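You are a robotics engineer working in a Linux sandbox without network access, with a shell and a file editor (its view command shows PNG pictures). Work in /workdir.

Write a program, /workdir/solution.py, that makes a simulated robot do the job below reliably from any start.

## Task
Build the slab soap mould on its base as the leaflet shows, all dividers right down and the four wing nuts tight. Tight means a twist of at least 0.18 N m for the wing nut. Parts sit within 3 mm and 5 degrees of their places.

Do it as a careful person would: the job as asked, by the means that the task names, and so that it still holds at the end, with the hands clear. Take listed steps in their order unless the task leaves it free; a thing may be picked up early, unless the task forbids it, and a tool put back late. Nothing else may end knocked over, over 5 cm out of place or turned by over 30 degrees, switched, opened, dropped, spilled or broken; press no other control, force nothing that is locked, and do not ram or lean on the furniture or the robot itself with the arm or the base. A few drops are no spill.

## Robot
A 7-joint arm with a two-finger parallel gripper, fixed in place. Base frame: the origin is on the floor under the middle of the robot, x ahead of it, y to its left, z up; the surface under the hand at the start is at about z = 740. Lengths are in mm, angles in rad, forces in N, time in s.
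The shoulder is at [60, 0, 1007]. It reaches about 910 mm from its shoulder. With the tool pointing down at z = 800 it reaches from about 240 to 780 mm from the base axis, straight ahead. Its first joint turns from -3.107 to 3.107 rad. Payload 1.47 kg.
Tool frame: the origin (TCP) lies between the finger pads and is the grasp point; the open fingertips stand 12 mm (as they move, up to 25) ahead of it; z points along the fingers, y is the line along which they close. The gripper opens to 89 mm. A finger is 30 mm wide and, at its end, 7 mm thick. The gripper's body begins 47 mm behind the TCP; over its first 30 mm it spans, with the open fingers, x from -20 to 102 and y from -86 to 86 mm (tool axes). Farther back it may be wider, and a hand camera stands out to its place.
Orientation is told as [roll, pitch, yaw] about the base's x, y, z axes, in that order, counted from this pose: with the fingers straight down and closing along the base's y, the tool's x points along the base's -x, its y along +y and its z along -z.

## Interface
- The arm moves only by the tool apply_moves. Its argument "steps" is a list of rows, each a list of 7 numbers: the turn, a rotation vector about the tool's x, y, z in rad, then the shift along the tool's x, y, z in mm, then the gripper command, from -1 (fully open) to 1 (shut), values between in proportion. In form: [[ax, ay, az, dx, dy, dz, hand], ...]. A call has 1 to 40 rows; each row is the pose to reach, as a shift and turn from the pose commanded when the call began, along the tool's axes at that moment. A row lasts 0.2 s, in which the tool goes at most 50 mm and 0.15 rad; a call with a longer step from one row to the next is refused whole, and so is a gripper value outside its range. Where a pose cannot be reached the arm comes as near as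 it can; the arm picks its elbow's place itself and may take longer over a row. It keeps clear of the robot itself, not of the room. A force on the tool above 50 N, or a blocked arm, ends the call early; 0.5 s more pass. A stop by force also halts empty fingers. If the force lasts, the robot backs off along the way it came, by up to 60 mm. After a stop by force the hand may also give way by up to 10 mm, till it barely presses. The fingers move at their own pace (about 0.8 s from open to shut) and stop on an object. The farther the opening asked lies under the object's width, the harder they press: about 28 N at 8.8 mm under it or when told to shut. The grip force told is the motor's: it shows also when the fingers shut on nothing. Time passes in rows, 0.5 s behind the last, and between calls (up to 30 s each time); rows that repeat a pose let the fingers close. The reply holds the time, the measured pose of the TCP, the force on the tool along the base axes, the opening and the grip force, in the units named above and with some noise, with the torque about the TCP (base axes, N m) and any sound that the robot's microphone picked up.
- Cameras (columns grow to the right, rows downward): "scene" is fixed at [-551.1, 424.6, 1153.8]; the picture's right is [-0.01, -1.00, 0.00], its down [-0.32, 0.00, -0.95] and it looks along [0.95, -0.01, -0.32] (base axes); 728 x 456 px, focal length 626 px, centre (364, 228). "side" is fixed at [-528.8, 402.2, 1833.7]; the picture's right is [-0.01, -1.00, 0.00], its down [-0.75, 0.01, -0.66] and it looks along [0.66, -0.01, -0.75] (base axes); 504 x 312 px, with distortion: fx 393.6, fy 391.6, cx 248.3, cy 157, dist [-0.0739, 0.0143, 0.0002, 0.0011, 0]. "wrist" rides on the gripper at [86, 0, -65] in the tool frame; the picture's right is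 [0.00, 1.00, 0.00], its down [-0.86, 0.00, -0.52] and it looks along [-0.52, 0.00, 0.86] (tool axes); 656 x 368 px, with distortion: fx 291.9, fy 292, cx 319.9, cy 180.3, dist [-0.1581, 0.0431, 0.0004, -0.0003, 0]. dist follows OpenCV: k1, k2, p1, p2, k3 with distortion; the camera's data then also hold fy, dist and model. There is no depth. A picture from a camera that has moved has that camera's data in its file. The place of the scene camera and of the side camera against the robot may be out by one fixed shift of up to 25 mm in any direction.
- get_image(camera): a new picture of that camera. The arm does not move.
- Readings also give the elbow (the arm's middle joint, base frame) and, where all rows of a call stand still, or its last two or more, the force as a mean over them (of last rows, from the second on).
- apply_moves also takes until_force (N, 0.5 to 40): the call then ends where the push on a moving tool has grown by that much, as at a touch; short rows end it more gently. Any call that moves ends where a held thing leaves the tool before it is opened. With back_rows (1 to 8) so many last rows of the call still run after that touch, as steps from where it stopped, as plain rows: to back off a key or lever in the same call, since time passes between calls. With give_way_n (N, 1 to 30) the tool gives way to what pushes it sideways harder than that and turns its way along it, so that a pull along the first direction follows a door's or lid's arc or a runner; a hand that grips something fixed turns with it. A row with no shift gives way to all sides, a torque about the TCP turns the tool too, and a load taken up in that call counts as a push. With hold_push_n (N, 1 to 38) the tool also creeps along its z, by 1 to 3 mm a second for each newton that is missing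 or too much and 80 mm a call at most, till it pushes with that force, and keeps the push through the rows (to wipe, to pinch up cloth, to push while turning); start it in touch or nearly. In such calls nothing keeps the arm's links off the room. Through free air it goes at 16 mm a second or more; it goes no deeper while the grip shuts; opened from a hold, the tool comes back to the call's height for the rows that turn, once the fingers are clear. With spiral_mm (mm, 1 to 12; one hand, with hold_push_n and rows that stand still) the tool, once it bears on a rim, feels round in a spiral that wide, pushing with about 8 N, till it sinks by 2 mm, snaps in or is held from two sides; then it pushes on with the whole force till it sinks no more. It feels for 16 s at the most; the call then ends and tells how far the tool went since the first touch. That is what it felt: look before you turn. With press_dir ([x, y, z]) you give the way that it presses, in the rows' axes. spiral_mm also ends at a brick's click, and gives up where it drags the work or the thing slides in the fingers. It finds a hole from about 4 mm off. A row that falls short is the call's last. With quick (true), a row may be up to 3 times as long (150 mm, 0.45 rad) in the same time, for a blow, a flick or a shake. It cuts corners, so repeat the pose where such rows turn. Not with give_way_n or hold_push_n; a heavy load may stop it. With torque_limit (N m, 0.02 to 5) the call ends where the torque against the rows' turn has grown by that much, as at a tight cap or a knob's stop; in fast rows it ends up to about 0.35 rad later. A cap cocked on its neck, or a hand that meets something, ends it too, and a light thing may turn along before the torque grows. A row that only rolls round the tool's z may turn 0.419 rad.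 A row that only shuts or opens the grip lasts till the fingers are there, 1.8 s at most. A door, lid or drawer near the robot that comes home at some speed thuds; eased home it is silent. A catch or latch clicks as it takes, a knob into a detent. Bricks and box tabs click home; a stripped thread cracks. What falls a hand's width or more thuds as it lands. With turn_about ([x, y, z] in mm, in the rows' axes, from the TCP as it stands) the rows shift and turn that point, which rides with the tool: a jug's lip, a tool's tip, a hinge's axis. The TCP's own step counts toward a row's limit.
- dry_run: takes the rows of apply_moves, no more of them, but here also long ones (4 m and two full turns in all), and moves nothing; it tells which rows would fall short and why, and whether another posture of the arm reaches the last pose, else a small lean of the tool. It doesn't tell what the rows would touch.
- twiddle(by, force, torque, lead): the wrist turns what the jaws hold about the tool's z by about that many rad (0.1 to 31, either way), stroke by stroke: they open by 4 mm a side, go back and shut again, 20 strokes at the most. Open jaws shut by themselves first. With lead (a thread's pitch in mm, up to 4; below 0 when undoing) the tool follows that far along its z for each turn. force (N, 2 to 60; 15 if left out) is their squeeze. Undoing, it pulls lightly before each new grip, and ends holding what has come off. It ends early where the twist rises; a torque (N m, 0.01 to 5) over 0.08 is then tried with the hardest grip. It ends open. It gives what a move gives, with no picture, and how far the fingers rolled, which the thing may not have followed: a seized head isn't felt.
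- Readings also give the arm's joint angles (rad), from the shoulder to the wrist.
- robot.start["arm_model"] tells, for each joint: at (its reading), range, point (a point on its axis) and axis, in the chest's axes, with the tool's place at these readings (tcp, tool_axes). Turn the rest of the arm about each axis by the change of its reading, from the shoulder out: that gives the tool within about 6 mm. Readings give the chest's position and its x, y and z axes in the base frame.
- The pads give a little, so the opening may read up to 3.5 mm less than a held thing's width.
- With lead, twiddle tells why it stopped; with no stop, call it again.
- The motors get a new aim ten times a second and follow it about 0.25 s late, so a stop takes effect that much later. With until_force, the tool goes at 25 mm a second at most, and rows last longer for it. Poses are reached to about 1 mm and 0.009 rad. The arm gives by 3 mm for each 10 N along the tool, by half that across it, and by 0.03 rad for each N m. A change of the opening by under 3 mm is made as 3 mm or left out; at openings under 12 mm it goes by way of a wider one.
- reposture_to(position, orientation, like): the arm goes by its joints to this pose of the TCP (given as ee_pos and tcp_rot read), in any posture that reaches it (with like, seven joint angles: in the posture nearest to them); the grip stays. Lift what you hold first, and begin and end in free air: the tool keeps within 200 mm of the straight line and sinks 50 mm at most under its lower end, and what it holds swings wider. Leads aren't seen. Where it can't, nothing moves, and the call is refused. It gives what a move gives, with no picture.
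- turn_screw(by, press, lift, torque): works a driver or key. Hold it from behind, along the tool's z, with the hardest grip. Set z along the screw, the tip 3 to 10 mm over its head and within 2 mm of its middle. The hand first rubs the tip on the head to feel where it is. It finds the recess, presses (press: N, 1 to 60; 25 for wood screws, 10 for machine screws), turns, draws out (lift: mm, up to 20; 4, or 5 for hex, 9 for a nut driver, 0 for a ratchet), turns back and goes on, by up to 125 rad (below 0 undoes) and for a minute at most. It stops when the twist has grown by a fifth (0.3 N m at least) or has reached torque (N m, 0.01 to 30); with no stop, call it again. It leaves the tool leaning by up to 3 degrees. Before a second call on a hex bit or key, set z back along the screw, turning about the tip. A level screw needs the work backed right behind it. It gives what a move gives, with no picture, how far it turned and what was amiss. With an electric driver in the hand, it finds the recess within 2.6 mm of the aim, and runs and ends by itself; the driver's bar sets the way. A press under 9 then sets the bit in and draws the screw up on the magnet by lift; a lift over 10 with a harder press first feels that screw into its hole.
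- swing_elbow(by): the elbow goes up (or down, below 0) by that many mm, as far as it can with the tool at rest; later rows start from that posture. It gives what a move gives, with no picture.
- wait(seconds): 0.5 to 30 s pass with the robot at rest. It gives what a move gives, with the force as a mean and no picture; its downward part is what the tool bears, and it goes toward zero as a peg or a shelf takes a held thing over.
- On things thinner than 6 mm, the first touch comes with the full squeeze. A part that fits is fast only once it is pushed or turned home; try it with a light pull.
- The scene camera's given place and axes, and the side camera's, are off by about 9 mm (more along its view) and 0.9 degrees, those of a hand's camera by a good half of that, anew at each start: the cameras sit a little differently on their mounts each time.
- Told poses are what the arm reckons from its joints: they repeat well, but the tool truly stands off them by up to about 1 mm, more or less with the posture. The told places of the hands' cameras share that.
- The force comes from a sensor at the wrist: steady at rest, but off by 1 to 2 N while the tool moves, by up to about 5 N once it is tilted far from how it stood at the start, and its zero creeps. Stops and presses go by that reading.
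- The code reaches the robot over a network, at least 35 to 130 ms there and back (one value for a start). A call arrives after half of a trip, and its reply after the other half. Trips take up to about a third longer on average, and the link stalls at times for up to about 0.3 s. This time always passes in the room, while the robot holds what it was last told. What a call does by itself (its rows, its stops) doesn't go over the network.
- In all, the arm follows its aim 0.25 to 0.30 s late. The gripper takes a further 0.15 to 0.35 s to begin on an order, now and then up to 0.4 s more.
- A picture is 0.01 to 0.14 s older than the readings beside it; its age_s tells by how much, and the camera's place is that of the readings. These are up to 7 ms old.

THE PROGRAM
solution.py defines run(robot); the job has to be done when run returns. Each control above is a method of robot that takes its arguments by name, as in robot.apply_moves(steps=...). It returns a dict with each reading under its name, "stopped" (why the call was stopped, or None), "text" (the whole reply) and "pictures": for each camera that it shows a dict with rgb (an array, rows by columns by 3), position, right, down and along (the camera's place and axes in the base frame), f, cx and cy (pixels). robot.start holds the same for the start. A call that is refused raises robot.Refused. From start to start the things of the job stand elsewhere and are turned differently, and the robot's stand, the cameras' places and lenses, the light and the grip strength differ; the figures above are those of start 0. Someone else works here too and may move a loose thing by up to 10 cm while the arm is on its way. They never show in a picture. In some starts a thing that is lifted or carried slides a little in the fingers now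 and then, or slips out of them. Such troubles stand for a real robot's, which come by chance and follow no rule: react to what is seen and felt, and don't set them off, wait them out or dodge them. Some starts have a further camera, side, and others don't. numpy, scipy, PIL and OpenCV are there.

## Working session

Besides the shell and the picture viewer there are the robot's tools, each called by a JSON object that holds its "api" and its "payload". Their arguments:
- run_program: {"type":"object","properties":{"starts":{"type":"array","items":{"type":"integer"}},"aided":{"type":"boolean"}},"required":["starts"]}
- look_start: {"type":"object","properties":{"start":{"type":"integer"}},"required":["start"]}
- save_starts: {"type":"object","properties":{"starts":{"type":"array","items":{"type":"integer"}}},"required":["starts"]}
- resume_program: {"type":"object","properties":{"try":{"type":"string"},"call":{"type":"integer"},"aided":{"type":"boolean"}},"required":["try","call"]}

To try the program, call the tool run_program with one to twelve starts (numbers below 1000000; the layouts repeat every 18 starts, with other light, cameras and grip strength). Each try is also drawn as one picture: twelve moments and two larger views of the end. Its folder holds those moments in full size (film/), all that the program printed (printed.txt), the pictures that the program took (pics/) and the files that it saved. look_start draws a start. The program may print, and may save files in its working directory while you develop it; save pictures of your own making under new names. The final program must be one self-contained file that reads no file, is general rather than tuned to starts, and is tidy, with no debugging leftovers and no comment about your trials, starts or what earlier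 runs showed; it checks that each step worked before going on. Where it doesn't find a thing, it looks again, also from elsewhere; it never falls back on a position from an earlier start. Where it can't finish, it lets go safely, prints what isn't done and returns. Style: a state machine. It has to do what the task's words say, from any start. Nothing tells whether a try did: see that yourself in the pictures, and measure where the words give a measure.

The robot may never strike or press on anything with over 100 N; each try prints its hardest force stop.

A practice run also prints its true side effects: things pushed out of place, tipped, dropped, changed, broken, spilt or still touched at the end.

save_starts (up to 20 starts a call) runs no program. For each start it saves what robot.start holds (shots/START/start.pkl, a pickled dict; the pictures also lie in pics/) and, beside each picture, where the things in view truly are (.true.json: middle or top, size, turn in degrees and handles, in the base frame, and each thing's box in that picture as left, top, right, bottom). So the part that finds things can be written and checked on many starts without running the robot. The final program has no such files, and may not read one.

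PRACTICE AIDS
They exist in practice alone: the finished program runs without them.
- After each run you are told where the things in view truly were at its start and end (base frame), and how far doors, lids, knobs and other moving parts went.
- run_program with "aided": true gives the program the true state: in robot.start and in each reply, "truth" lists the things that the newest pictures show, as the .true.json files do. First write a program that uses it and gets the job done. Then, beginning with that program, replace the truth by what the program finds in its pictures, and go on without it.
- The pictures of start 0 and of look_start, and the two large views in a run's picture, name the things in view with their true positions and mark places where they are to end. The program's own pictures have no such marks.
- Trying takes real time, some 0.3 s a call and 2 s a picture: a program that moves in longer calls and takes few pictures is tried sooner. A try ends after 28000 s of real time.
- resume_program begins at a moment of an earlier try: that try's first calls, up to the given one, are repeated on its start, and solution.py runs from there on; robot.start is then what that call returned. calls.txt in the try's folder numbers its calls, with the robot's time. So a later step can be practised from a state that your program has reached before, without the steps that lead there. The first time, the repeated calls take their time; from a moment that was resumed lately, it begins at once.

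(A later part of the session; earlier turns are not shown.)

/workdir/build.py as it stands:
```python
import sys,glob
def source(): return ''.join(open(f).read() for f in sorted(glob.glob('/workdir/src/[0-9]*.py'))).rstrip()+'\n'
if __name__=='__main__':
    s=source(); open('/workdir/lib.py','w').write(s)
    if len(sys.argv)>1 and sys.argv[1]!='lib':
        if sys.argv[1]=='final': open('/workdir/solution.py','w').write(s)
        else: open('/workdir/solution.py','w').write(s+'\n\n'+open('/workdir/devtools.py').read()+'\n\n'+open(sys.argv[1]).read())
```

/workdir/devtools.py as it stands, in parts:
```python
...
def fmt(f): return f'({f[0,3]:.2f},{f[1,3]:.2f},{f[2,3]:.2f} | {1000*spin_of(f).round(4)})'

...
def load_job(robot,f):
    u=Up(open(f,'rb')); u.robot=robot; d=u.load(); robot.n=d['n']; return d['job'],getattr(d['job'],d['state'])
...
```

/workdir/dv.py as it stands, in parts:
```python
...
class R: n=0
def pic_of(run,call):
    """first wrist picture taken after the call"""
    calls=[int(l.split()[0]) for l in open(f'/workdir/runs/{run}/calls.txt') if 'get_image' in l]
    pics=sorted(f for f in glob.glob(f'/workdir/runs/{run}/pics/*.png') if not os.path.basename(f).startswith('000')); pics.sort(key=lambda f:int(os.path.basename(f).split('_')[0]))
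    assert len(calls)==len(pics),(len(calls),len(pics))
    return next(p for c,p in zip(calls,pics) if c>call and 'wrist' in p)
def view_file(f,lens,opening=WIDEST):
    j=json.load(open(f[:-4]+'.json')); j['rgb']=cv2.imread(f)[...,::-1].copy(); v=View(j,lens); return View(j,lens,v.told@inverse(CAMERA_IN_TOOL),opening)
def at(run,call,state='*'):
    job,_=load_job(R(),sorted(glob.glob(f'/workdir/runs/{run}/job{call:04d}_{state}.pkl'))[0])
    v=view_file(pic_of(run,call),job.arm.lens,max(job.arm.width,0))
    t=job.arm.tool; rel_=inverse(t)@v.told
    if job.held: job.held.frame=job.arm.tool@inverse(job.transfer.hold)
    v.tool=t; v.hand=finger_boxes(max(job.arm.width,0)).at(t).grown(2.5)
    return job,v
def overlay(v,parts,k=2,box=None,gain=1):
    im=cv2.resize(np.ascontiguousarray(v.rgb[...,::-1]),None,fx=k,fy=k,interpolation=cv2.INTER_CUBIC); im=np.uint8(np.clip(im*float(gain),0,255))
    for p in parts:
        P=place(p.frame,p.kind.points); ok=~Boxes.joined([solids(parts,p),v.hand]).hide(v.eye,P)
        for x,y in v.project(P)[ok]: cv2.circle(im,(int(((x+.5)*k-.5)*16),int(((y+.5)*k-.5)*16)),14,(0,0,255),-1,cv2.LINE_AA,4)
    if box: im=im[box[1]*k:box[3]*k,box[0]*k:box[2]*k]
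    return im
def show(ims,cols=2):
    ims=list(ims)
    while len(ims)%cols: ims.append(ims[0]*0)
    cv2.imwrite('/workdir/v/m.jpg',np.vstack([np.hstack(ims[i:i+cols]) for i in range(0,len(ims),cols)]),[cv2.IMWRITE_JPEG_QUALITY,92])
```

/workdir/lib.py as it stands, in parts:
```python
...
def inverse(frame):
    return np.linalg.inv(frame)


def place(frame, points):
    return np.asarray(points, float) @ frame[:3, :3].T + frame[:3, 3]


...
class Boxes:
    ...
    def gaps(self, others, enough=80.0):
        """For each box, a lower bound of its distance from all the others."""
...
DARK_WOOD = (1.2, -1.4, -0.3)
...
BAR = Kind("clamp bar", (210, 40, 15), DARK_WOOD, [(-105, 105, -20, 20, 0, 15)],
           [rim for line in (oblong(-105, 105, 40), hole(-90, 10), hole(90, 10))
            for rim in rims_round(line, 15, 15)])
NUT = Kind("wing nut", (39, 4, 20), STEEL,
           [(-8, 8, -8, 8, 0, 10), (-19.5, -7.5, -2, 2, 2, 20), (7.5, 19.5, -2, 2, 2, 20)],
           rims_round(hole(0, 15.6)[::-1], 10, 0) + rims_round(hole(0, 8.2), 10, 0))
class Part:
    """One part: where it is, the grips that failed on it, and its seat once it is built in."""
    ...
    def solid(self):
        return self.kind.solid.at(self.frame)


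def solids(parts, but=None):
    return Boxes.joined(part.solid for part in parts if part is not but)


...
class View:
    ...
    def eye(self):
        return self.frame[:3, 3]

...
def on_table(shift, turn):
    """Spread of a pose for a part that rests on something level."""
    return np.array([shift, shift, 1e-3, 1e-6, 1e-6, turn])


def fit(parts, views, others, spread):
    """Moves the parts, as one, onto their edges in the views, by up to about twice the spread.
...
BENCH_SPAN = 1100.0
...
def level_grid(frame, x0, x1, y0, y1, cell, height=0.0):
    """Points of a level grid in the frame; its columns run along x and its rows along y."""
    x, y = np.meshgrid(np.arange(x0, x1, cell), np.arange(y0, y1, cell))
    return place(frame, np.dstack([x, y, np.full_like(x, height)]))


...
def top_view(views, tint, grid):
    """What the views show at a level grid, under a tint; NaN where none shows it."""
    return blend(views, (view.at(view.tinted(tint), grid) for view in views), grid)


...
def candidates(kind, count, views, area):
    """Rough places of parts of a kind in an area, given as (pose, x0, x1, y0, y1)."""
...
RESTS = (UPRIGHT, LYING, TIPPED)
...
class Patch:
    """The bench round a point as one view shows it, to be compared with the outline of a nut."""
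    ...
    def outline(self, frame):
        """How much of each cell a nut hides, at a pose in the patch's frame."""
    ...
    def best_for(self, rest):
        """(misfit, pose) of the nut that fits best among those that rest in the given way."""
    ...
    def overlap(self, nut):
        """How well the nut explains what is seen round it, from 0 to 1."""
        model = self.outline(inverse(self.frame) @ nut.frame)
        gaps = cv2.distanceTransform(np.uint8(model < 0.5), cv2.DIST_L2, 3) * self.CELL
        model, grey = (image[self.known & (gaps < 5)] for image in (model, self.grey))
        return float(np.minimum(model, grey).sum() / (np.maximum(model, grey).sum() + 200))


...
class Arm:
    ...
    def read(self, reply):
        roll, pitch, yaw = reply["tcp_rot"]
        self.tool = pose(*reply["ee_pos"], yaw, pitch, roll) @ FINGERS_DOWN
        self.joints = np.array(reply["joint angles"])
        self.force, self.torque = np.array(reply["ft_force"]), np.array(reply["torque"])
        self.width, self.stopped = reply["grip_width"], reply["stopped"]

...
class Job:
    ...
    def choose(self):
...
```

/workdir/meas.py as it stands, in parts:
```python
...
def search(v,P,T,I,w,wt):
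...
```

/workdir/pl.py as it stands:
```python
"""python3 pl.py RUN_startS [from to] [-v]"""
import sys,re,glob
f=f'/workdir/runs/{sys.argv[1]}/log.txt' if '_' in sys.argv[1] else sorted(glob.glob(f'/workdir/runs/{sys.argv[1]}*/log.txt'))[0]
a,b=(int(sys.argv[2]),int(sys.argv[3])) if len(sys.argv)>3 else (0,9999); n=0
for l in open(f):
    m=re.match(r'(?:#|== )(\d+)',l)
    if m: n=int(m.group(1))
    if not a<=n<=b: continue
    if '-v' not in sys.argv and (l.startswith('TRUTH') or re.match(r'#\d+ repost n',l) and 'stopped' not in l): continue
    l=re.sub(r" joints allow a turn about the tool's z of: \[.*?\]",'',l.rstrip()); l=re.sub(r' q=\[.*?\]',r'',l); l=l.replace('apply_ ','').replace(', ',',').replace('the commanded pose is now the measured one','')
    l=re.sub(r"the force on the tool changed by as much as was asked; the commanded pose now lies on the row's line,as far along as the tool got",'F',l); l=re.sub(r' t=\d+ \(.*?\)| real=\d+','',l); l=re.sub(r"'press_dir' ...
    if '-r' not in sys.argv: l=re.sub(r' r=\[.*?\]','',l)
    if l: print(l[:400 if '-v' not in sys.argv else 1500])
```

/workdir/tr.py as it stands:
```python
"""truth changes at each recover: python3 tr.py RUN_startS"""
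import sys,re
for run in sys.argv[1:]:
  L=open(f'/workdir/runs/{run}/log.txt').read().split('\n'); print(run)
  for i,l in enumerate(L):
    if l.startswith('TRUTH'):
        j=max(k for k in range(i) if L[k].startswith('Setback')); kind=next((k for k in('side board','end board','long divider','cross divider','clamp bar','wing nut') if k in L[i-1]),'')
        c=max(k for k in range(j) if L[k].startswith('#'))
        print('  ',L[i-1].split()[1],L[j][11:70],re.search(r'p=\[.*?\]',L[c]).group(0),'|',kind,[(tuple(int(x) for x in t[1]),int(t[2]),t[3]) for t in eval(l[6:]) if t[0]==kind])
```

```bash
cd /workdir; python3 pl.py 033_start6 724 743 | cut -c1-200; python3 tr.py 033_start6 | cut -c1-300; ls runs/033_start6/job07*; ls runs/033_start6/film
```

```text
#724 n=2  p=[387.2,419.2,857.2] F=[-0.1,-0.4,0.4] M=[0.04,-0.02,0.0] w=33.2 0.1
#725 n=8 {'until_force': 5} p=[387.5,419.1,819.1] F=[0.4,0.2,0.8] M=[-0.03,0.04,0.0] w=33.2 0.0
#726 n=2  p=[387.3,418.8,818.8] F=[0.7,0.1,1.0] M=[-0.05,0.03,-0.12] w=21.9 24.0
== 726 slide side board t=1266
#727 n=12 {'until_force': 30} p=[350.3,377.8,819.8] F=[6.1,7.3,1.4] M=[0.22,-0.1,0.03] w=21.9 24.3
#728 n=2  p=[350.0,377.5,819.9] F=[0.1,0.0,0.5] M=[-0.01,0.0,0.0] w=33.5 0.0
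#729 n=5  p=[347.0,374.3,884.3] F=[0.0,0.1,0.7] M=[-0.02,-0.01,0.0] w=33.5 0.0
   fit basex15 0.80 [0.16 0.77 0.00 | -0 0 -1]
   fit basex15 0.90 [-0.00 0.00 0.00 | -0 -0 0]
== 731 choose side board t=1274
== 731 sight wing nut t=1274
#732 n=2  p=[346.9,374.4,883.9] F=[-0.1,-0.2,0.5] M=[0.02,-0.01,0.0] w=50.5 0.1
   nut U [625.86 156.56] 31 0.64
== 737 choose wing nut t=1285
== 737 approach wing nut t=1285
#738 n=2  p=[570.8,100.2,812.4] F=[0.3,0.3,0.4] M=[-0.06,0.08,-0.02] w=14.3 0.1
   nut U [625.86 156.56] 31 0.48
== 743 grasp wing nut t=1296
033_start6
   94 grasp: the side board has left the fingers p=[269.2, 603.0, 835.2] | side board [((269, 604, 765), -135, 0), ((379, 409, 787), -41, 0)]
   170 carry: the arm was stopped on its way (the held thing left  p=[176.5, 612.8, 963.2] | end board [((181, 633, 765), -136, 0), ((89, 644, 765), -142, 0)]
   379 grasp: the cross divider has left the fingers p=[643.7, 277.4, 875.4] | cross divider [((489, 434, 795), -132, 0), ((649, 278, 779), 56, 8), ((672, 262, 779), 56, 0), ((456, 463, 795), -131, 0)]
   854 run_down: the wing nut does not come down p=[571.2, 411.9, 856.9] | wing nut [((250, 468, 837), -57, 0), ((624, 63, 750), 35, 0), ((447, 286, 837), -86, 0)]
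   993 choose: no wing nut is to be seen p=[569.3, 418.2, 929.1] | wing nut [((250, 468, 837), -57, 0), ((569, 418, 837), -80, 0), ((447, 286, 837), -86, 0)]
   1043 grasp: the fingers missed the wing nut p=[615.8, 370.1, 775.7] | wing nut [((250, 468, 837), -57, 0), ((569, 418, 837), -80, 0), ((447, 286, 837), -86, 0)]
   1083 grasp: the fingers missed the wing nut p=[615.8, 374.7, 775.3] | wing nut [((250, 468, 837), -57, 0), ((569, 418, 837), -80, 0), ((447, 286, 837), -86, 0)]
   1133 grasp: the fingers missed the wing nut p=[617.0, 377.3, 775.4] | wing nut [((250, 468, 837), -57, 0), ((569, 418, 837), -80, 0), ((447, 286, 837), -86, 0)]
runs/033_start6/job0719_choose.pkl
runs/033_start6/job0731_choose.pkl
runs/033_start6/job0737_choose.pkl
runs/033_start6/job0747_carry.pkl
runs/033_start6/job0749_align.pkl
00_0s.png
01_42s.png
02_121s.png
03_210s.png
04_389s.png
05_536s.png
06_794s.png
07_1039s.png
08_1278s.png
09_1553s.png
10_1797s.png
11_2025s.png
```

```bash
cd /workdir; python3 build.py lib; cat > q24.py <<'E'
exec(open('dv.py').read())
run='033_start6'
ims=[]
for c in (731,737,749):
    f=pic_of(run,c); im=cv2.imread(f); print(f); ims.append(im)
ims.append(cv2.imread(pic_of(run,1036)))
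show([cv2.resize(i,None,fx=1.3,fy=1.3) for i in ims])
E
python3 q24.py
```

```text
/workdir/runs/033_start6/pics/786_wrist.png
/workdir/runs/033_start6/pics/792_wrist.png
/workdir/runs/033_start6/pics/800_wrist.png
```

View /workdir/v/m.jpg

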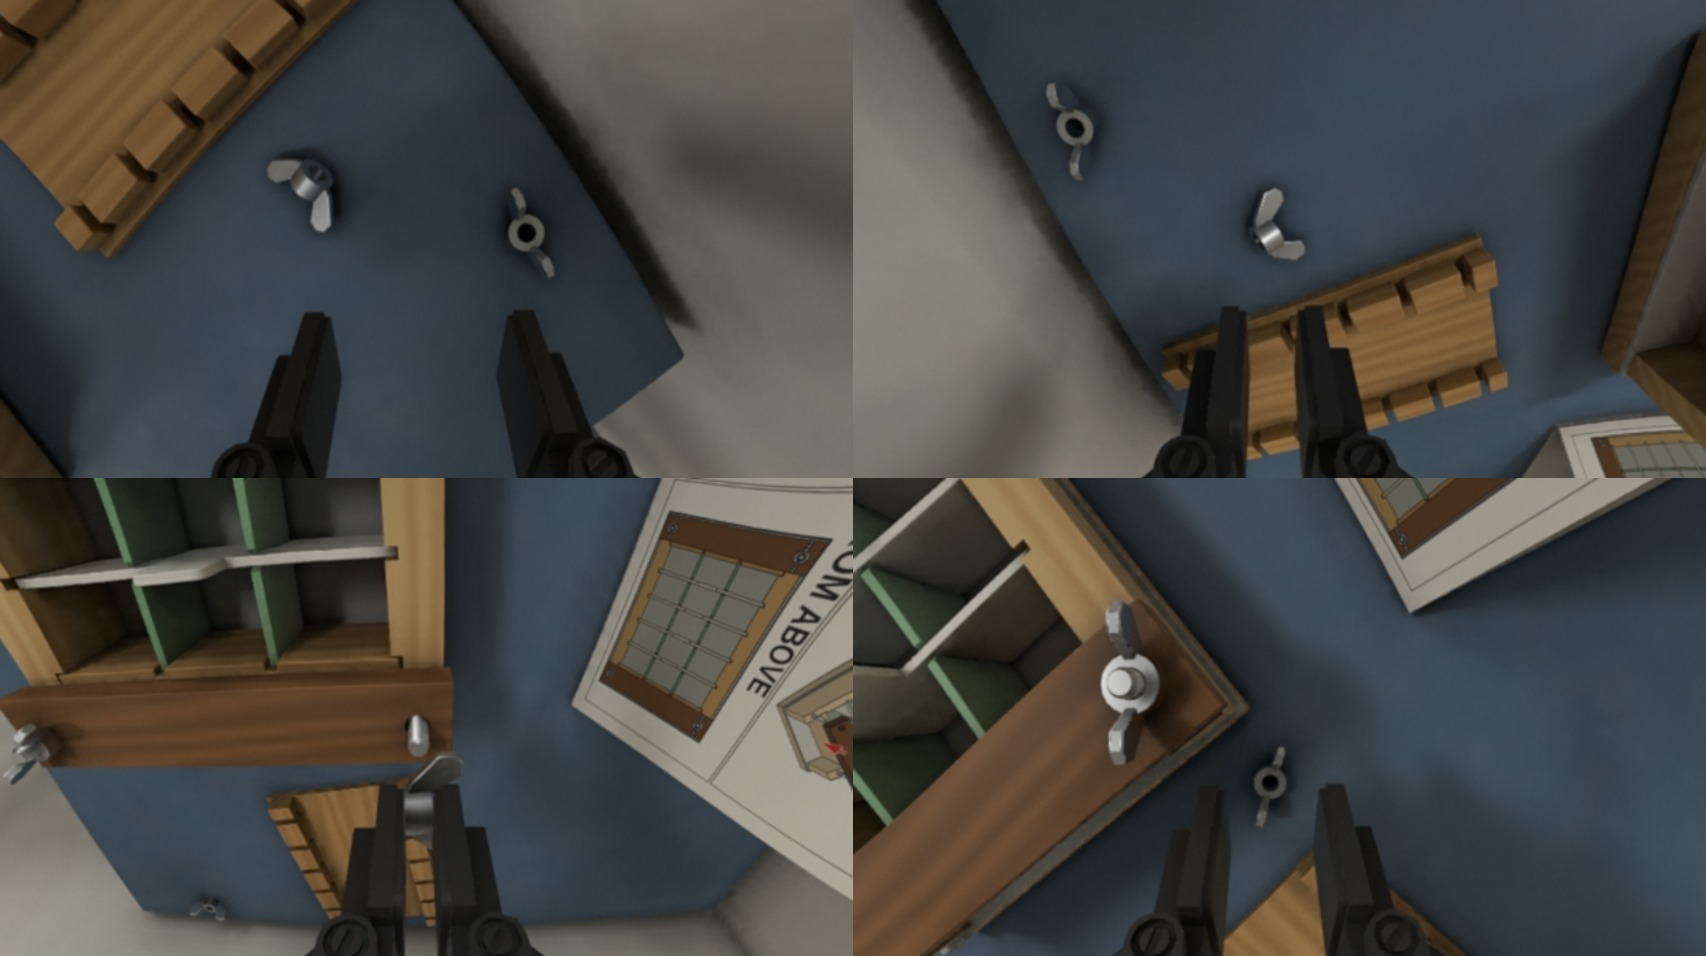

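```bash
cd /workdir; python3 pl.py 033_start6 1028 1043 -r | cut -c1-200; cat > q24.py <<'E'
exec(open('dv.py').read())
run='033_start6'
job,v=at(run,731,'choose')
v=view_file(pic_of(run,731),job.arm.lens,50)
p=Patch(v,np.array([625.9,156.6,750]),job.scene.bench)
ims=[]
for r in RESTS:
    m,f=p.best_for(r); n=Part(NUT,f); print(m,p.overlap(n),fmt(f))
    o=p.outline(inverse(p.frame)@f); g=np.nan_to_num(p.grey,nan=0.3)
    ims.append(cv2.resize(np.uint8(np.dstack([g,g*0.5+o*.5,o])*255),None,fx=2,fy=2))
show(ims,3)
E
python3 q24.py
```

```text
== 1030 choose wing nut t=1837
== 1030 sight wing nut t=1837
#1031 n=2  p=[137.1,621.1,1068.7] r=[-0.005,0.698,-0.785] F=[-0.5,0.5,-0.2] M=[-0.06,-0.08,0.0] w=50.0 0.1
   nut U [612.45 378.27] 82 0.77
== 1035 choose wing nut t=1862
== 1035 approach wing nut t=1862
#1036 n=2  p=[606.5,339.0,814.9] r=[0.0,0.543,-1.738] F=[-0.1,0.7,0.2] M=[-0.12,-0.04,-0.02] w=26.7 0.0
   nut U [612.45 378.27] 82 0.77
== 1040 grasp wing nut t=1868
#1041 n=2  p=[613.6,370.4,809.9] r=[-0.004,0.518,-1.416] F=[-0.5,0.4,-0.3] M=[-0.06,-0.09,-0.04] w=26.7 0.1
#1042 n=8 {'until_force': 5} p=[613.9,370.4,771.9] r=[-0.004,0.518,-1.416] F=[-0.3,0.4,0.1] M=[-0.06,-0.07,-0.01] w=26.7 0.0
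#1043 n=2  p=[615.8,370.1,775.7] r=[0.002,0.518,-1.414] F=[0.4,-0.8,4.9] M=[-0.1,-0.07,-0.01] w=3.5 22.1
Setback in grasp: the fingers missed the wing nut
== 1043 recover wing nut t=1873
-872.6887817382812 0.5289784669876099 (622.07,157.78,740.00 | [  0.    0.  786.5])
-1222.28466796875 0.6816696524620056 (631.95,154.27,748.00 | [  823.6 -1674.1 -1674.1])
-1297.790283203125 0.7128245234489441 (631.37,155.33,752.05 | [ 1070.2 -2168.4 -1214. ])
```

View /workdir/v/m.jpg

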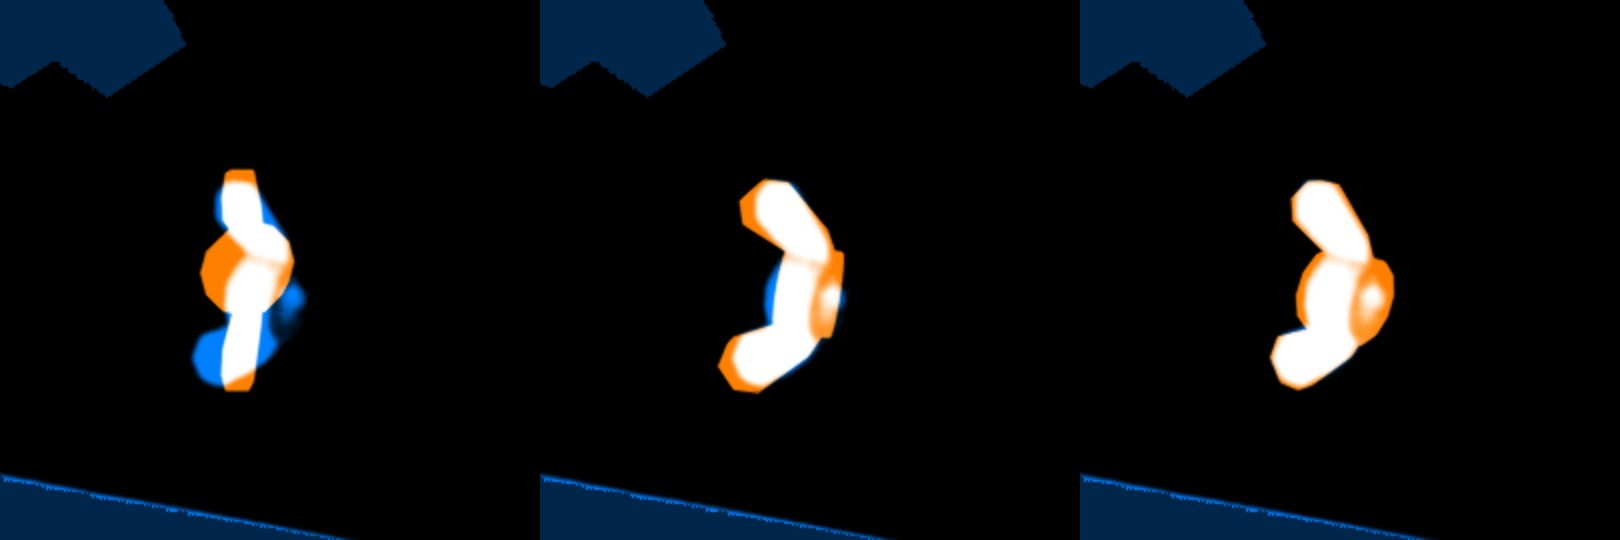

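```bash
cd /workdir; sed -n '731,744p' runs/033_start6/calls.txt | cut -c1-100; cat > q24.py <<'E'
exec(open('dv.py').read())
run='033_start6'
job,v=at(run,731,'choose')
for n in job.scene.loose: print(n.kind.name,fmt(n.frame),n.sighted)
v=view_file(pic_of(run,731),job.arm.lens,50)
for n in job.scene.loose:
  p=Patch(v,place(n.frame,[0,0,10]),job.scene.bench)
  for r in RESTS:
    m,f=p.best_for(r); print(m,p.overlap(Part(NUT,f)),fmt(f))
job,v=at(run,737,'choose')
for n in job.scene.loose: print(n.kind.name,fmt(n.frame),n.sighted)
E
python3 q24.py; grep -n "nut [ULT]" runs/033_start6/log.txt | head -30
```

```text
731 1274.5 s get_image
732 1278.3 s apply_moves
733 1280.0 s reposture_to
734 1282.6 s reposture_to
735 1283.8 s reposture_to
736 1284.9 s wait
737 1284.9 s get_image
738 1287.2 s apply_moves
739 1290.6 s reposture_to
740 1293.0 s reposture_to
741 1295.3 s reposture_to
742 1296.4 s wait
743 1296.5 s get_image
744 1298.3 s apply_moves
wing nut (616.99,101.15,748.00 | [  739.3 -1751.  -1751. ]) False
wing nut (624.41,60.03,740.00 | [  0.   0. 610.]) False
-710.043701171875 0.6435067653656006 (625.86,156.56,740.00 | [  0.   0. 546.])
-609.7540893554688 0.5693831443786621 (631.44,165.47,748.00 | [1570.2   49.2   49.2])
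-607.9600830078125 0.5691133737564087 (631.20,164.39,752.05 | [2119.3   89.7   50.2])
-1122.278564453125 0.7171649932861328 (623.86,61.55,740.00 | [  0.    0.  616.7])
-581.7045288085938 0.4908241927623749 (621.38,67.44,748.00 | [1544.8  334.5  334.5])
-788.787353515625 0.5681086778640747 (620.77,67.02,752.05 | [2054.   597.4  334.5])
wing nut (625.86,156.56,740.00 | [  0.   0. 546.]) True
wing nut (624.41,60.03,740.00 | [  0.   0. 610.]) False
617:   nut U [588.85 169.81] 54 0.81
623:   nut U [588.85 169.81] 54 0.67
716:   nut L [521.11  83.24] -144 0.87
722:   nut L [521.11  83.24] -144 0.72
745:   nut U [462.06 166.14] -45 0.83
752:   nut U [462.06 166.14] -45 0.66
861:   nut U [625.86 156.56] 31 0.64
868:   nut U [625.86 156.56] 31 0.48
1036:   nut U [623.64  62.67] 35 0.83
1043:   nut U [623.64  62.67] 35 0.46
1061:   nut U [463.09 166.35] -45 0.83
1068:   nut U [463.09 166.35] -45 0.68
1182:   nut U [612.45 378.27] 82 0.77
1188:   nut U [612.45 378.27] 82 0.77
1214:   nut U [613.86 380.24] 99 0.77
1220:   nut U [613.86 380.24] 99 0.72
1250:   nut U [614.12 383.33] 100 0.77
1256:   nut U [614.12 383.33] 100 0.74
```

```bash
cd /workdir; cat > q25.py <<'E'
import glob,re
for f in sorted(glob.glob('runs/0[23]*/log.txt')):
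    L=open(f).read().split('\n'); cur=''
    for i,l in enumerate(L):
        if l.startswith('== '): cur=' '.join(l.split()[1:5])
        if 'left the tool' in l and l.startswith('#'):
            T=next((m for m in L[i:i+8] if m.startswith('TRUTH')),None)
            kind=' '.join(cur.split()[2:4]); p=eval(re.search(r'p=(\[.*?\])',l).group(1))
            s=''
            if T:
                ts=[t for t in eval(T[6:]) if t[0]==kind]
                if ts:
                    t=min(ts,key=lambda t:(t[1][0]-p[0])**2+(t[1][1]-p[1])**2); s=(tuple(int(x) for x in t[1]),t[3])
            print(f.split('/')[1],cur,[int(x) for x in p],s)
E
python3 q25.py
```

```text
029_start4 141 grasp end board [140, 628, 839] ((141, 625, 765), 0)
029_start4 847 run_down wing nut [553, 408, 877] 
031_start0 721 carry wing nut [483, 169, 852] ((421, 299, 837), 0)
033_start5 222 carry cross divider [479, 78, 898] ((485, 55, 848), 33)
033_start5 265 grasp cross divider [532, -224, 870] ((532, -222, 779), 4)
033_start6 90 grasp side board [269, 603, 835] ((269, 604, 765), 0)
033_start6 169 carry end board [176, 612, 963] ((181, 633, 765), 0)
033_start6 375 grasp cross divider [643, 277, 875] ((649, 278, 779), 8)
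033_start7 265 grasp long divider [625, 263, 864] ((625, 264, 779), 0)
033_start7 631 grasp wing nut [426, 128, 828] ((425, 97, 746), 119)
033_start8 238 grasp cross divider [590, 320, 869] ((592, 323, 779), 0)
```

```bash
cd /workdir; python3 pl.py 033_start7 155 210 | grep -v "^#" | cut -c1-150; python3 tr.py 033_start7 | cut -c1-250; ls runs/033_start7/job01[4-9]* runs/033_start7/job02*; cat > q24.py <<'E'
exec(open('dv.py').read())
run='033_start7'
ims=[]
for c in [int(os.path.basename(f)[3:7]) for f in sorted(glob.glob(f'runs/{run}/job*choose.pkl'))]:
    if 150<c<262:
        job,v=at(run,c,'choose'); v=view_file(pic_of(run,c),job.arm.lens,15)
        ims.append(overlay(v,[p for p in job.scene.loose],gain=1.3)[:,:])
show([cv2.resize(i,None,fx=.7,fy=.7,interpolation=cv2.INTER_AREA) for i in ims],2)
E
python3 q24.py
```

```text
== 155 enter end board t=255
== 159 insert end board t=262
== 160 release end board t=266
   fit basex5 0.74 [0.39 -0.65 0.00 | -0 0 -5]
   fit basex5 0.96 [0.00 0.00 0.00 | -0 0 0]
== 164 choose end board t=270
== 164 approach long divider t=270
   fit long dividerx1 0.58 [-0.50 -0.05 -0.00 | 0 0 -1]
Setback in approach: the long divider is not where it was
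== 168 recover long divider t=276
== 171 survey long divider t=281
== 205 choose long divider t=324
== 205 approach long divider t=324
   fit long dividerx1 0.58 [-0.52 -0.53 -0.00 | 0 -0 -1]
Setback in approach: the long divider is not where it was
== 210 recover long divider t=361
033_start7
   168 approach: the long divider is not where it was p=[647.9, 242.3, 875.7] | long divider [((625, 263, 779), 47, 0), ((648, 241, 779), 47, 0)]
   210 approach: the long divider is not where it was p=[647.5, 240.0, 875.1] | long divider [((625, 263, 779), 47, 0), ((648, 241, 779), 47, 0)]
   269 grasp: the long divider has left the fingers p=[625.7, 263.8, 864.7] | long divider [((625, 264, 779), 47, 0), ((347, 500, 795), 145, 0)]
   364 insert: the long divider does not go down p=[383.6, 545.6, 893.8] | long divider [((385, 544, 868), 145, 14), ((347, 501, 795), 145, 0)]
   543 choose: no clamp bar is to be seen p=[472.1, 449.8, 900.0] | clamp bar [((187, 436, 747), 37, 0), ((472, 448, 819), 145, 0)]
   635 grasp: the wing nut has left the fingers p=[426.7, 128.1, 828.4] | wing nut [((425, 97, 746), 1, 119), ((471, 69, 748), -38, 90), ((498, 188, 750), 66, 0)]
runs/033_start7/job0142_choose.pkl
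runs/033_start7/job0151_carry.pkl
runs/033_start7/job0153_align.pkl
runs/033_start7/job0164_choose.pkl
runs/033_start7/job0169_recover.pkl
runs/033_start7/job0205_choose.pkl
runs/033_start7/job0211_recover.pkl
runs/033_start7/job0240_choose.pkl
runs/033_start7/job0248_carry.pkl
runs/033_start7/job0250_align.pkl
runs/033_start7/job0261_choose.pkl
runs/033_start7/job0270_recover.pkl
```

View /workdir/v/m.jpg

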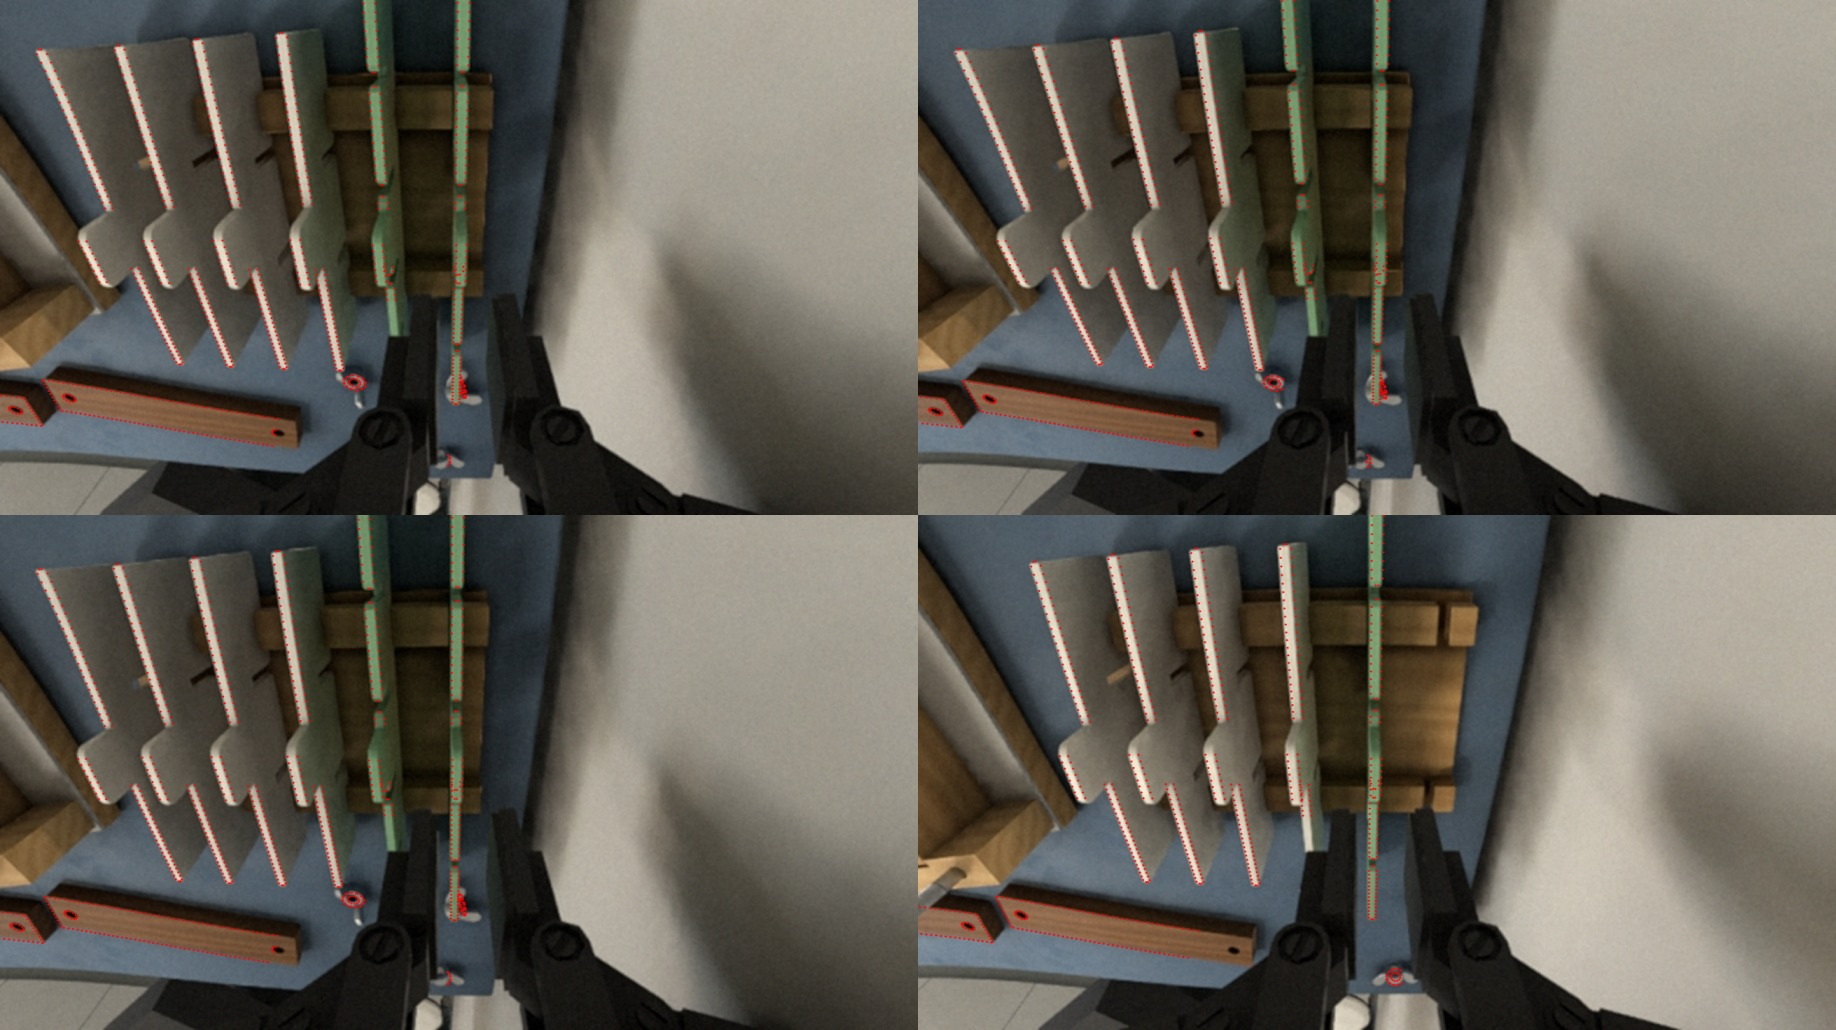

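```bash
cd /workdir; python3 tr.py 033_start8 033_start10 | cut -c1-250; ls runs/033_start8/job03[0-9]* runs/033_start8/job04[0-4]*; cat > q24.py <<'E'
exec(open('dv.py').read())
def survey_views(run,a,b,lens):
    calls=[int(l.split()[0]) for l in open(f'/workdir/runs/{run}/calls.txt') if 'get_image' in l]
    pics=sorted((f for f in glob.glob(f'/workdir/runs/{run}/pics/*.png') if not os.path.basename(f).startswith('000')),key=lambda f:int(os.path.basename(f).split('_')[0]))
    return [view_file(p,lens) for c,p in zip(calls,pics) if a<c<=b and 'wrist' in p]
run='033_start8'
job,_=load_job(R(),f'runs/{run}/job0367_choose.pkl')
sc=job.scene; views=survey_views(run,347,367,job.arm.lens); print(len(views))
area=(sc.bench,-BENCH_SPAN,0,-40,560)
for p in candidates(BAR,6,views,area):
    f=p.frame; s=fit([p],views,solids(sc.parts),on_table(2,0.015)); print(fmt(f),fmt(p.frame),round(s,2),p.solid.gaps(solids(sc.parts)).min())
g=level_grid(sc.bench,-BENCH_SPAN,0,-40,560,1,15)
im=np.dstack([top_view(views,t,g) for t in np.eye(3)[::-1]]); t=top_view(views,DARK_WOOD,g)
show([np.uint8(np.clip(np.sqrt(np.nan_to_num(im))*200,0,255))[::-1],cv2.cvtColor(np.uint8(np.clip(128+600*np.nan_to_num(t),0,255))[::-1],cv2.COLOR_GRAY2BGR)],1)
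E
python3 q24.py; grep -n "def survey_views" -A4 q24.py | cut -d- -f2- | sed 's/^[0-9]*://' >> dv.py; tail -6 dv.py | cut -c1-80
```

```text
033_start8
   242 grasp: the cross divider has left the fingers p=[590.8, 320.9, 869.4] | cross divider [((523, 389, 779), 45, 0), ((408, 457, 795), -138, 0), ((378, 489, 795), -138, 0), ((592, 323, 779), 45, 0)]
   347 choose: no clamp bar is to be seen p=[453.4, 406.6, 900.1] | clamp bar [((213, 429, 747), 42, 0), ((453, 407, 819), 132, 0)]
   367 choose: no clamp bar is to be seen p=[380.1, 590.2, 1059.6] | clamp bar [((213, 429, 747), 42, 0), ((453, 407, 819), 132, 0)]
   403 choose: no clamp bar is to be seen p=[22.6, 777.6, 1068.2] | clamp bar [((213, 429, 747), 42, 0), ((453, 407, 819), 132, 0)]
033_start10
   472 choose: no clamp bar is to be seen p=[577.2, 23.8, 903.4] | clamp bar [((376, 206, 747), 11, 0), ((579, 24, 819), 94, 0)]
runs/033_start8/job0300_choose.pkl
runs/033_start8/job0309_carry.pkl
runs/033_start8/job0312_align.pkl
runs/033_start8/job0323_choose.pkl
runs/033_start8/job0333_carry.pkl
runs/033_start8/job0336_align.pkl
runs/033_start8/job0347_choose.pkl
runs/033_start8/job0348_recover.pkl
runs/033_start8/job0367_choose.pkl
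runs/033_start8/job0368_recover.pkl
runs/033_start8/job0403_choose.pkl
runs/033_start8/job0404_recover.pkl
runs/033_start8/job0439_choose.pkl
5
(212.49,428.08,740.00 | [   0.     0.  -856.2]) (212.99,428.48,740.00 | [   0.    0. -844.]) 0.58 35.37298433646308
(106.23,1155.49,740.00 | [   0.     0.  -789.5]) (110.53,1154.33,740.00 | [   0.     0.  -788.8]) 0.39 80.0
(-155.60,862.75,740.00 | [   0.     0.  -256.2]) (-155.89,863.18,740.00 | [  -0.     0.  -232.5]) 0.15 80.0
(-52.13,820.97,740.00 | [   0.     0.  -789.5]) (-56.68,821.67,740.00 | [  -0.    -0.  -795.5]) 0.18 80.0
(-112.59,853.07,740.00 | [   0.     0.  -289.5]) (-112.06,854.15,740.00 | [  -0.    -0.  -267.8]) 0.13 80.0
(-239.69,922.09,740.00 | [   0.     0.  -822.9]) (-239.81,921.63,740.00 | [   0.     0.  -775.8]) 0.5 80.0
    cv2.imwrite('/workdir/v/m.jpg',np.vstack([np.hstack(ims[i:i+cols]) for i in 
def survey_views(run,a,b,lens):
    calls=[int(l.split()[0]) for l in open(f'/workdir/runs/{run}/calls.txt') if 
    pics=sorted((f for f in glob.glob(f'/workdir/runs/{run}/pics/*.png') if not 
    return [view_file(p,lens) for c,p in zip(calls,pics) if a<c<=b and 'wrist' i
run='033_start8'
```

View /workdir/v/m.jpg

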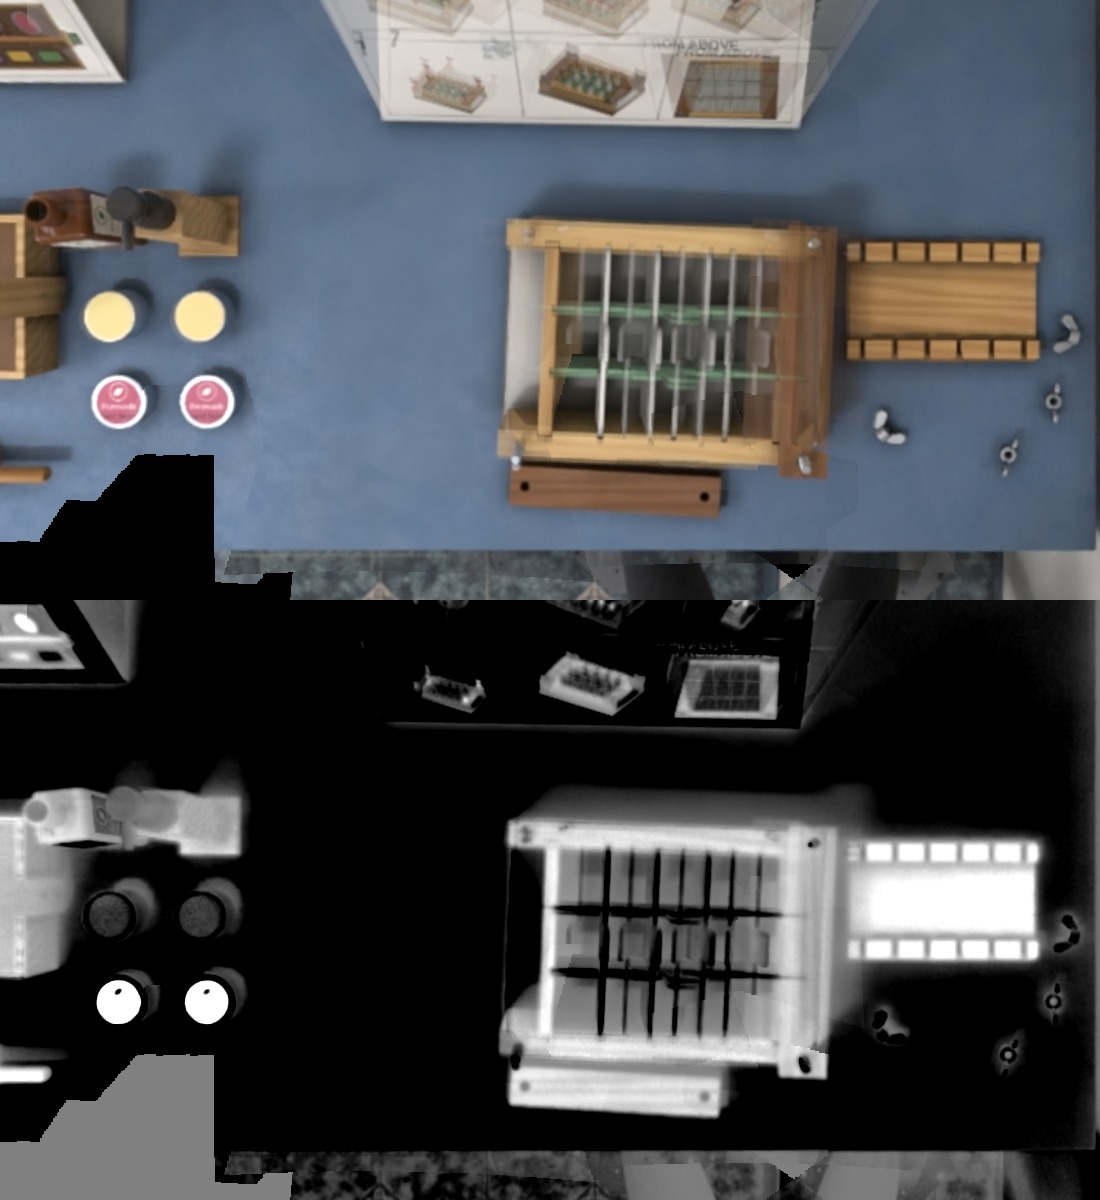

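```bash
cd /workdir; sed -i '$d' dv.py; python3 pl.py 033_start10 380 472 | grep -E "until_force|==|fit|HELD" | sed -E "s/\{'until_force'.*\} //; s/ w=.*stopped.*/ STOP/; s/ w=.*//" | cut -c1-110 | head -70
```

```text
#380 n=1 p=[579.0,23.4,872.3] F=[0.0,0.1,-0.4] M=[-0.01,0.0,-0.01]
#381 n=7 p=[579.2,23.2,868.3] F=[-0.5,0.0,0.3] M=[-0.01,0.02,-0.04] STOP
== 382 align clamp bar t=597
   fit clamp barx1 0.82 [0.00 -0.10 -0.08 | 0 -1 2]
   fit clamp barx1 0.84 [-0.00 -0.07 -0.01 | 0 -5 2]
   fit clamp barx1 0.84 [-0.00 -0.00 0.01 | 0 0 0]
   fit basex11 0.71 [0.10 0.15 0.00 | 0 0 -1]
   fit basex11 0.97 [-0.01 0.00 0.00 | 0 0 -0]
   HELD clamp bar true-model [ 1.7 -0.6 -0.6] tilt 0 0.1
== 384 enter clamp bar t=598
#386 n=3 p=[578.6,25.3,874.9] F=[0.3,0.0,-0.5] M=[0.0,0.05,-0.01]
#387 n=1 p=[578.8,24.9,872.8] F=[0.1,0.1,-0.6] M=[-0.02,0.01,-0.01]
#388 n=7 p=[579.0,24.9,869.0] F=[-0.7,0.0,-0.4] M=[-0.02,-0.02,-0.02] STOP
#390 n=3 p=[578.5,26.5,875.6] F=[0.1,0.2,-0.7] M=[-0.03,0.01,-0.01]
#391 n=2 p=[579.3,26.2,871.5] F=[-0.1,-0.4,-0.5] M=[0.06,0.0,-0.03]
#392 n=7 p=[579.3,25.9,870.1] F=[0.2,0.2,-0.7] M=[-0.03,0.02,-0.02] STOP
#394 n=3 p=[578.9,24.2,874.8] F=[0.1,-0.1,-0.6] M=[0.02,0.02,-0.01]
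#395 n=1 p=[578.9,24.2,872.5] F=[0.2,0.0,-0.6] M=[0.0,0.03,-0.02]
#396 n=7 p=[578.8,24.1,868.3] F=[-0.5,-0.1,-0.1] M=[-0.01,0.01,-0.01] STOP
#398 n=3 p=[579.3,25.0,875.5] F=[0.2,0.3,-0.7] M=[-0.04,0.03,-0.01]
#399 n=2 p=[580.2,25.6,871.3] F=[0.0,0.1,-0.8] M=[-0.02,0.01,-0.01]
#400 n=7 p=[580.4,25.6,869.3] F=[-1.0,0.3,2.7] M=[-0.02,0.25,-0.04] STOP
#402 n=3 p=[576.5,25.3,874.8] F=[0.4,0.1,-0.9] M=[-0.02,0.06,-0.02]
#403 n=2 p=[577.8,25.4,872.7] F=[0.0,-0.1,-0.6] M=[0.01,0.0,-0.01]
#404 n=7 p=[578.3,25.2,868.6] F=[-0.4,-0.5,0.1] M=[-0.04,-0.03,-0.05] STOP
#406 n=3 p=[579.5,25.7,875.4] F=[0.0,0.3,-0.5] M=[-0.03,0.0,-0.01]
#407 n=2 p=[580.2,26.6,872.1] F=[0.1,0.2,-0.7] M=[-0.01,0.01,-0.01]
#408 n=7 p=[580.7,26.5,869.3] F=[0.2,0.1,-0.3] M=[-0.01,0.01,-0.02] STOP
#410 n=3 p=[576.4,24.1,875.3] F=[0.3,0.2,-0.5] M=[-0.03,0.04,-0.01]
#411 n=2 p=[578.5,24.8,872.3] F=[0.1,0.3,-0.5] M=[-0.04,0.01,-0.01]
#412 n=7 p=[578.5,24.7,868.0] F=[-0.5,-0.1,-0.2] M=[-0.03,-0.01,-0.02] STOP
#414 n=3 p=[579.2,24.6,875.0] F=[-0.1,0.2,-0.6] M=[-0.03,-0.02,-0.01]
#415 n=2 p=[580.9,24.4,873.0] F=[0.0,0.1,-0.6] M=[-0.02,0.01,-0.01]
#416 n=7 p=[581.4,24.3,869.4] F=[-0.7,0.3,2.4] M=[-0.04,0.35,-0.05] STOP
#418 n=3 p=[576.8,25.7,875.6] F=[0.1,0.0,-0.9] M=[0.01,0.02,-0.02]
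#419 n=2 p=[577.6,26.1,871.6] F=[0.1,0.2,-0.9] M=[-0.02,0.02,-0.01]
#420 n=7 p=[577.7,26.3,869.4] F=[-0.3,0.2,0.2] M=[-0.02,-0.05,-0.01] STOP
#422 n=3 p=[580.9,25.5,874.7] F=[0.3,0.0,-0.7] M=[0.01,0.04,-0.01]
#423 n=1 p=[581.7,26.1,872.5] F=[0.1,-0.1,-0.7] M=[0.02,0.02,-0.02]
#424 n=7 p=[581.8,25.8,869.5] F=[-0.4,-0.1,0.4] M=[0.03,-0.06,-0.02] STOP
#426 n=3 p=[575.5,25.0,874.9] F=[0.1,0.2,-0.7] M=[-0.02,0.01,-0.01]
#427 n=2 p=[576.8,25.4,872.0] F=[0.0,0.3,-0.7] M=[-0.03,0.0,-0.02]
#428 n=7 p=[577.2,24.5,867.4] F=[0.8,-0.9,-0.6] M=[-0.03,0.07,0.0] STOP
#430 n=3 p=[577.9,27.3,875.2] F=[0.0,0.2,-0.8] M=[-0.02,0.01,-0.01]
#431 n=2 p=[579.2,27.2,872.7] F=[0.2,0.1,-0.6] M=[-0.01,0.03,-0.01]
#432 n=7 p=[579.5,27.2,869.5] F=[-0.3,0.0,0.3] M=[0.01,-0.05,-0.01] STOP
#434 n=3 p=[578.1,23.6,874.6] F=[0.0,0.0,-0.6] M=[0.01,0.01,-0.01]
#435 n=1 p=[579.4,23.6,872.5] F=[0.0,0.3,-0.7] M=[-0.04,0.0,-0.01]
#436 n=7 p=[579.4,23.3,868.5] F=[-0.2,0.0,-0.1] M=[0.0,-0.01,-0.01] STOP
== 437 align clamp bar t=664
   fit clamp barx1 0.82 [-0.00 -0.17 0.19 | 0 -1 -1]
   fit clamp barx1 0.86 [0.01 -0.13 0.34 | 0 -4 -0]
   fit clamp barx1 0.86 [0.00 -0.00 -0.01 | 0 0 -0]
   fit basex11 0.73 [0.14 -0.37 0.00 | 0 0 0]
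   fit basex11 0.98 [-0.01 0.00 0.00 | 0 0 -0]
   HELD clamp bar true-model [ 1.9 -0.9  0.5] tilt 0 0.3
== 439 enter clamp bar t=665
#441 n=3 p=[579.2,25.8,874.9] F=[0.1,0.0,-0.7] M=[0.01,0.01,-0.01]
#442 n=2 p=[579.1,24.8,871.6] F=[-0.2,0.1,-0.5] M=[-0.01,-0.02,-0.01]
#443 n=7 p=[578.6,24.9,868.7] F=[-0.9,-0.3,-0.2] M=[-0.01,0.0,-0.03] STOP
#445 n=3 p=[578.4,26.5,875.0] F=[0.0,0.1,-0.8] M=[-0.01,0.0,-0.01]
#446 n=2 p=[579.3,26.3,872.2] F=[0.0,0.3,-0.8] M=[-0.04,0.0,-0.02]
#447 n=7 p=[579.6,26.6,869.4] F=[-0.4,0.0,0.8] M=[-0.01,-0.08,-0.02] STOP
#449 n=3 p=[579.5,24.8,874.8] F=[0.3,-0.1,-0.5] M=[0.02,0.04,-0.02]
#450 n=2 p=[578.5,24.5,872.1] F=[0.2,0.2,-0.6] M=[-0.02,0.03,-0.01]
#451 n=7 p=[578.6,24.3,868.2] F=[-0.8,0.0,-0.1] M=[-0.03,0.02,-0.03] STOP
#453 n=3 p=[580.8,25.8,875.1] F=[0.2,0.0,-0.3] M=[0.0,0.03,-0.01]
#454 n=2 p=[579.8,25.3,871.9] F=[0.1,-0.1,-0.5] M=[0.01,0.02,-0.01]
#455 n=7 p=[580.3,25.2,869.2] F=[0.2,-0.1,0.0] M=[0.01,-0.06,-0.02] STOP
#457 n=3 p=[577.8,25.9,874.7] F=[0.0,0.0,-0.6] M=[0.0,0.0,-0.01]
```

```bash
cd /workdir; cat > q25.py <<'E'
import glob,re,sys
for f in sorted(glob.glob('runs/0[23]*/log.txt')):
    if f.split('/')[1][:3] not in ('029','033'): continue
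    L=open(f).read().split('\n'); cur=None; out=[]
    for l in L:
        if l.startswith('== '):
            cur=[l.split()[1],l.split()[3]] if l.split()[2]=='insert' else None
            if cur: out.append(cur)
        elif cur and l.startswith('#'):
            p=eval(re.search(r'p=(\[.*?\])',l).group(1)); F=eval(re.search(r'F=(\[.*?\])',l).group(1))
            cur.append(('S' if 'spiral' in l else '')+f'{p[2]:.0f}/{F[2]:.0f}')
    print(f.split('/')[1],[' '.join(o) for o in out if len(o)>3])
E
python3 q25.py | cut -c1-700
```

```text
029_start0 []
029_start2 []
029_start4 []
029_start9 ['279 end 812/1 812/1 S811/8 810/0 S810/9 874/0']
033_start10 []
033_start3 ['254 cross 831/1 831/1 S831/8 831/2 S831/7 894/-0', '266 cross 831/0 831/2 S831/6 831/1 S831/6 894/-0', '278 cross 834/1 832/1']
033_start5 []
033_start6 []
033_start7 ['334 long 853/1 853/0 S852/6 851/1 S851/7 892/-1', '346 long 851/0 851/0 S850/7 849/-1 S848/6 893/-1', '358 long 848/0 848/1 S848/7 847/-1 S846/8 894/-1']
033_start8 []
```

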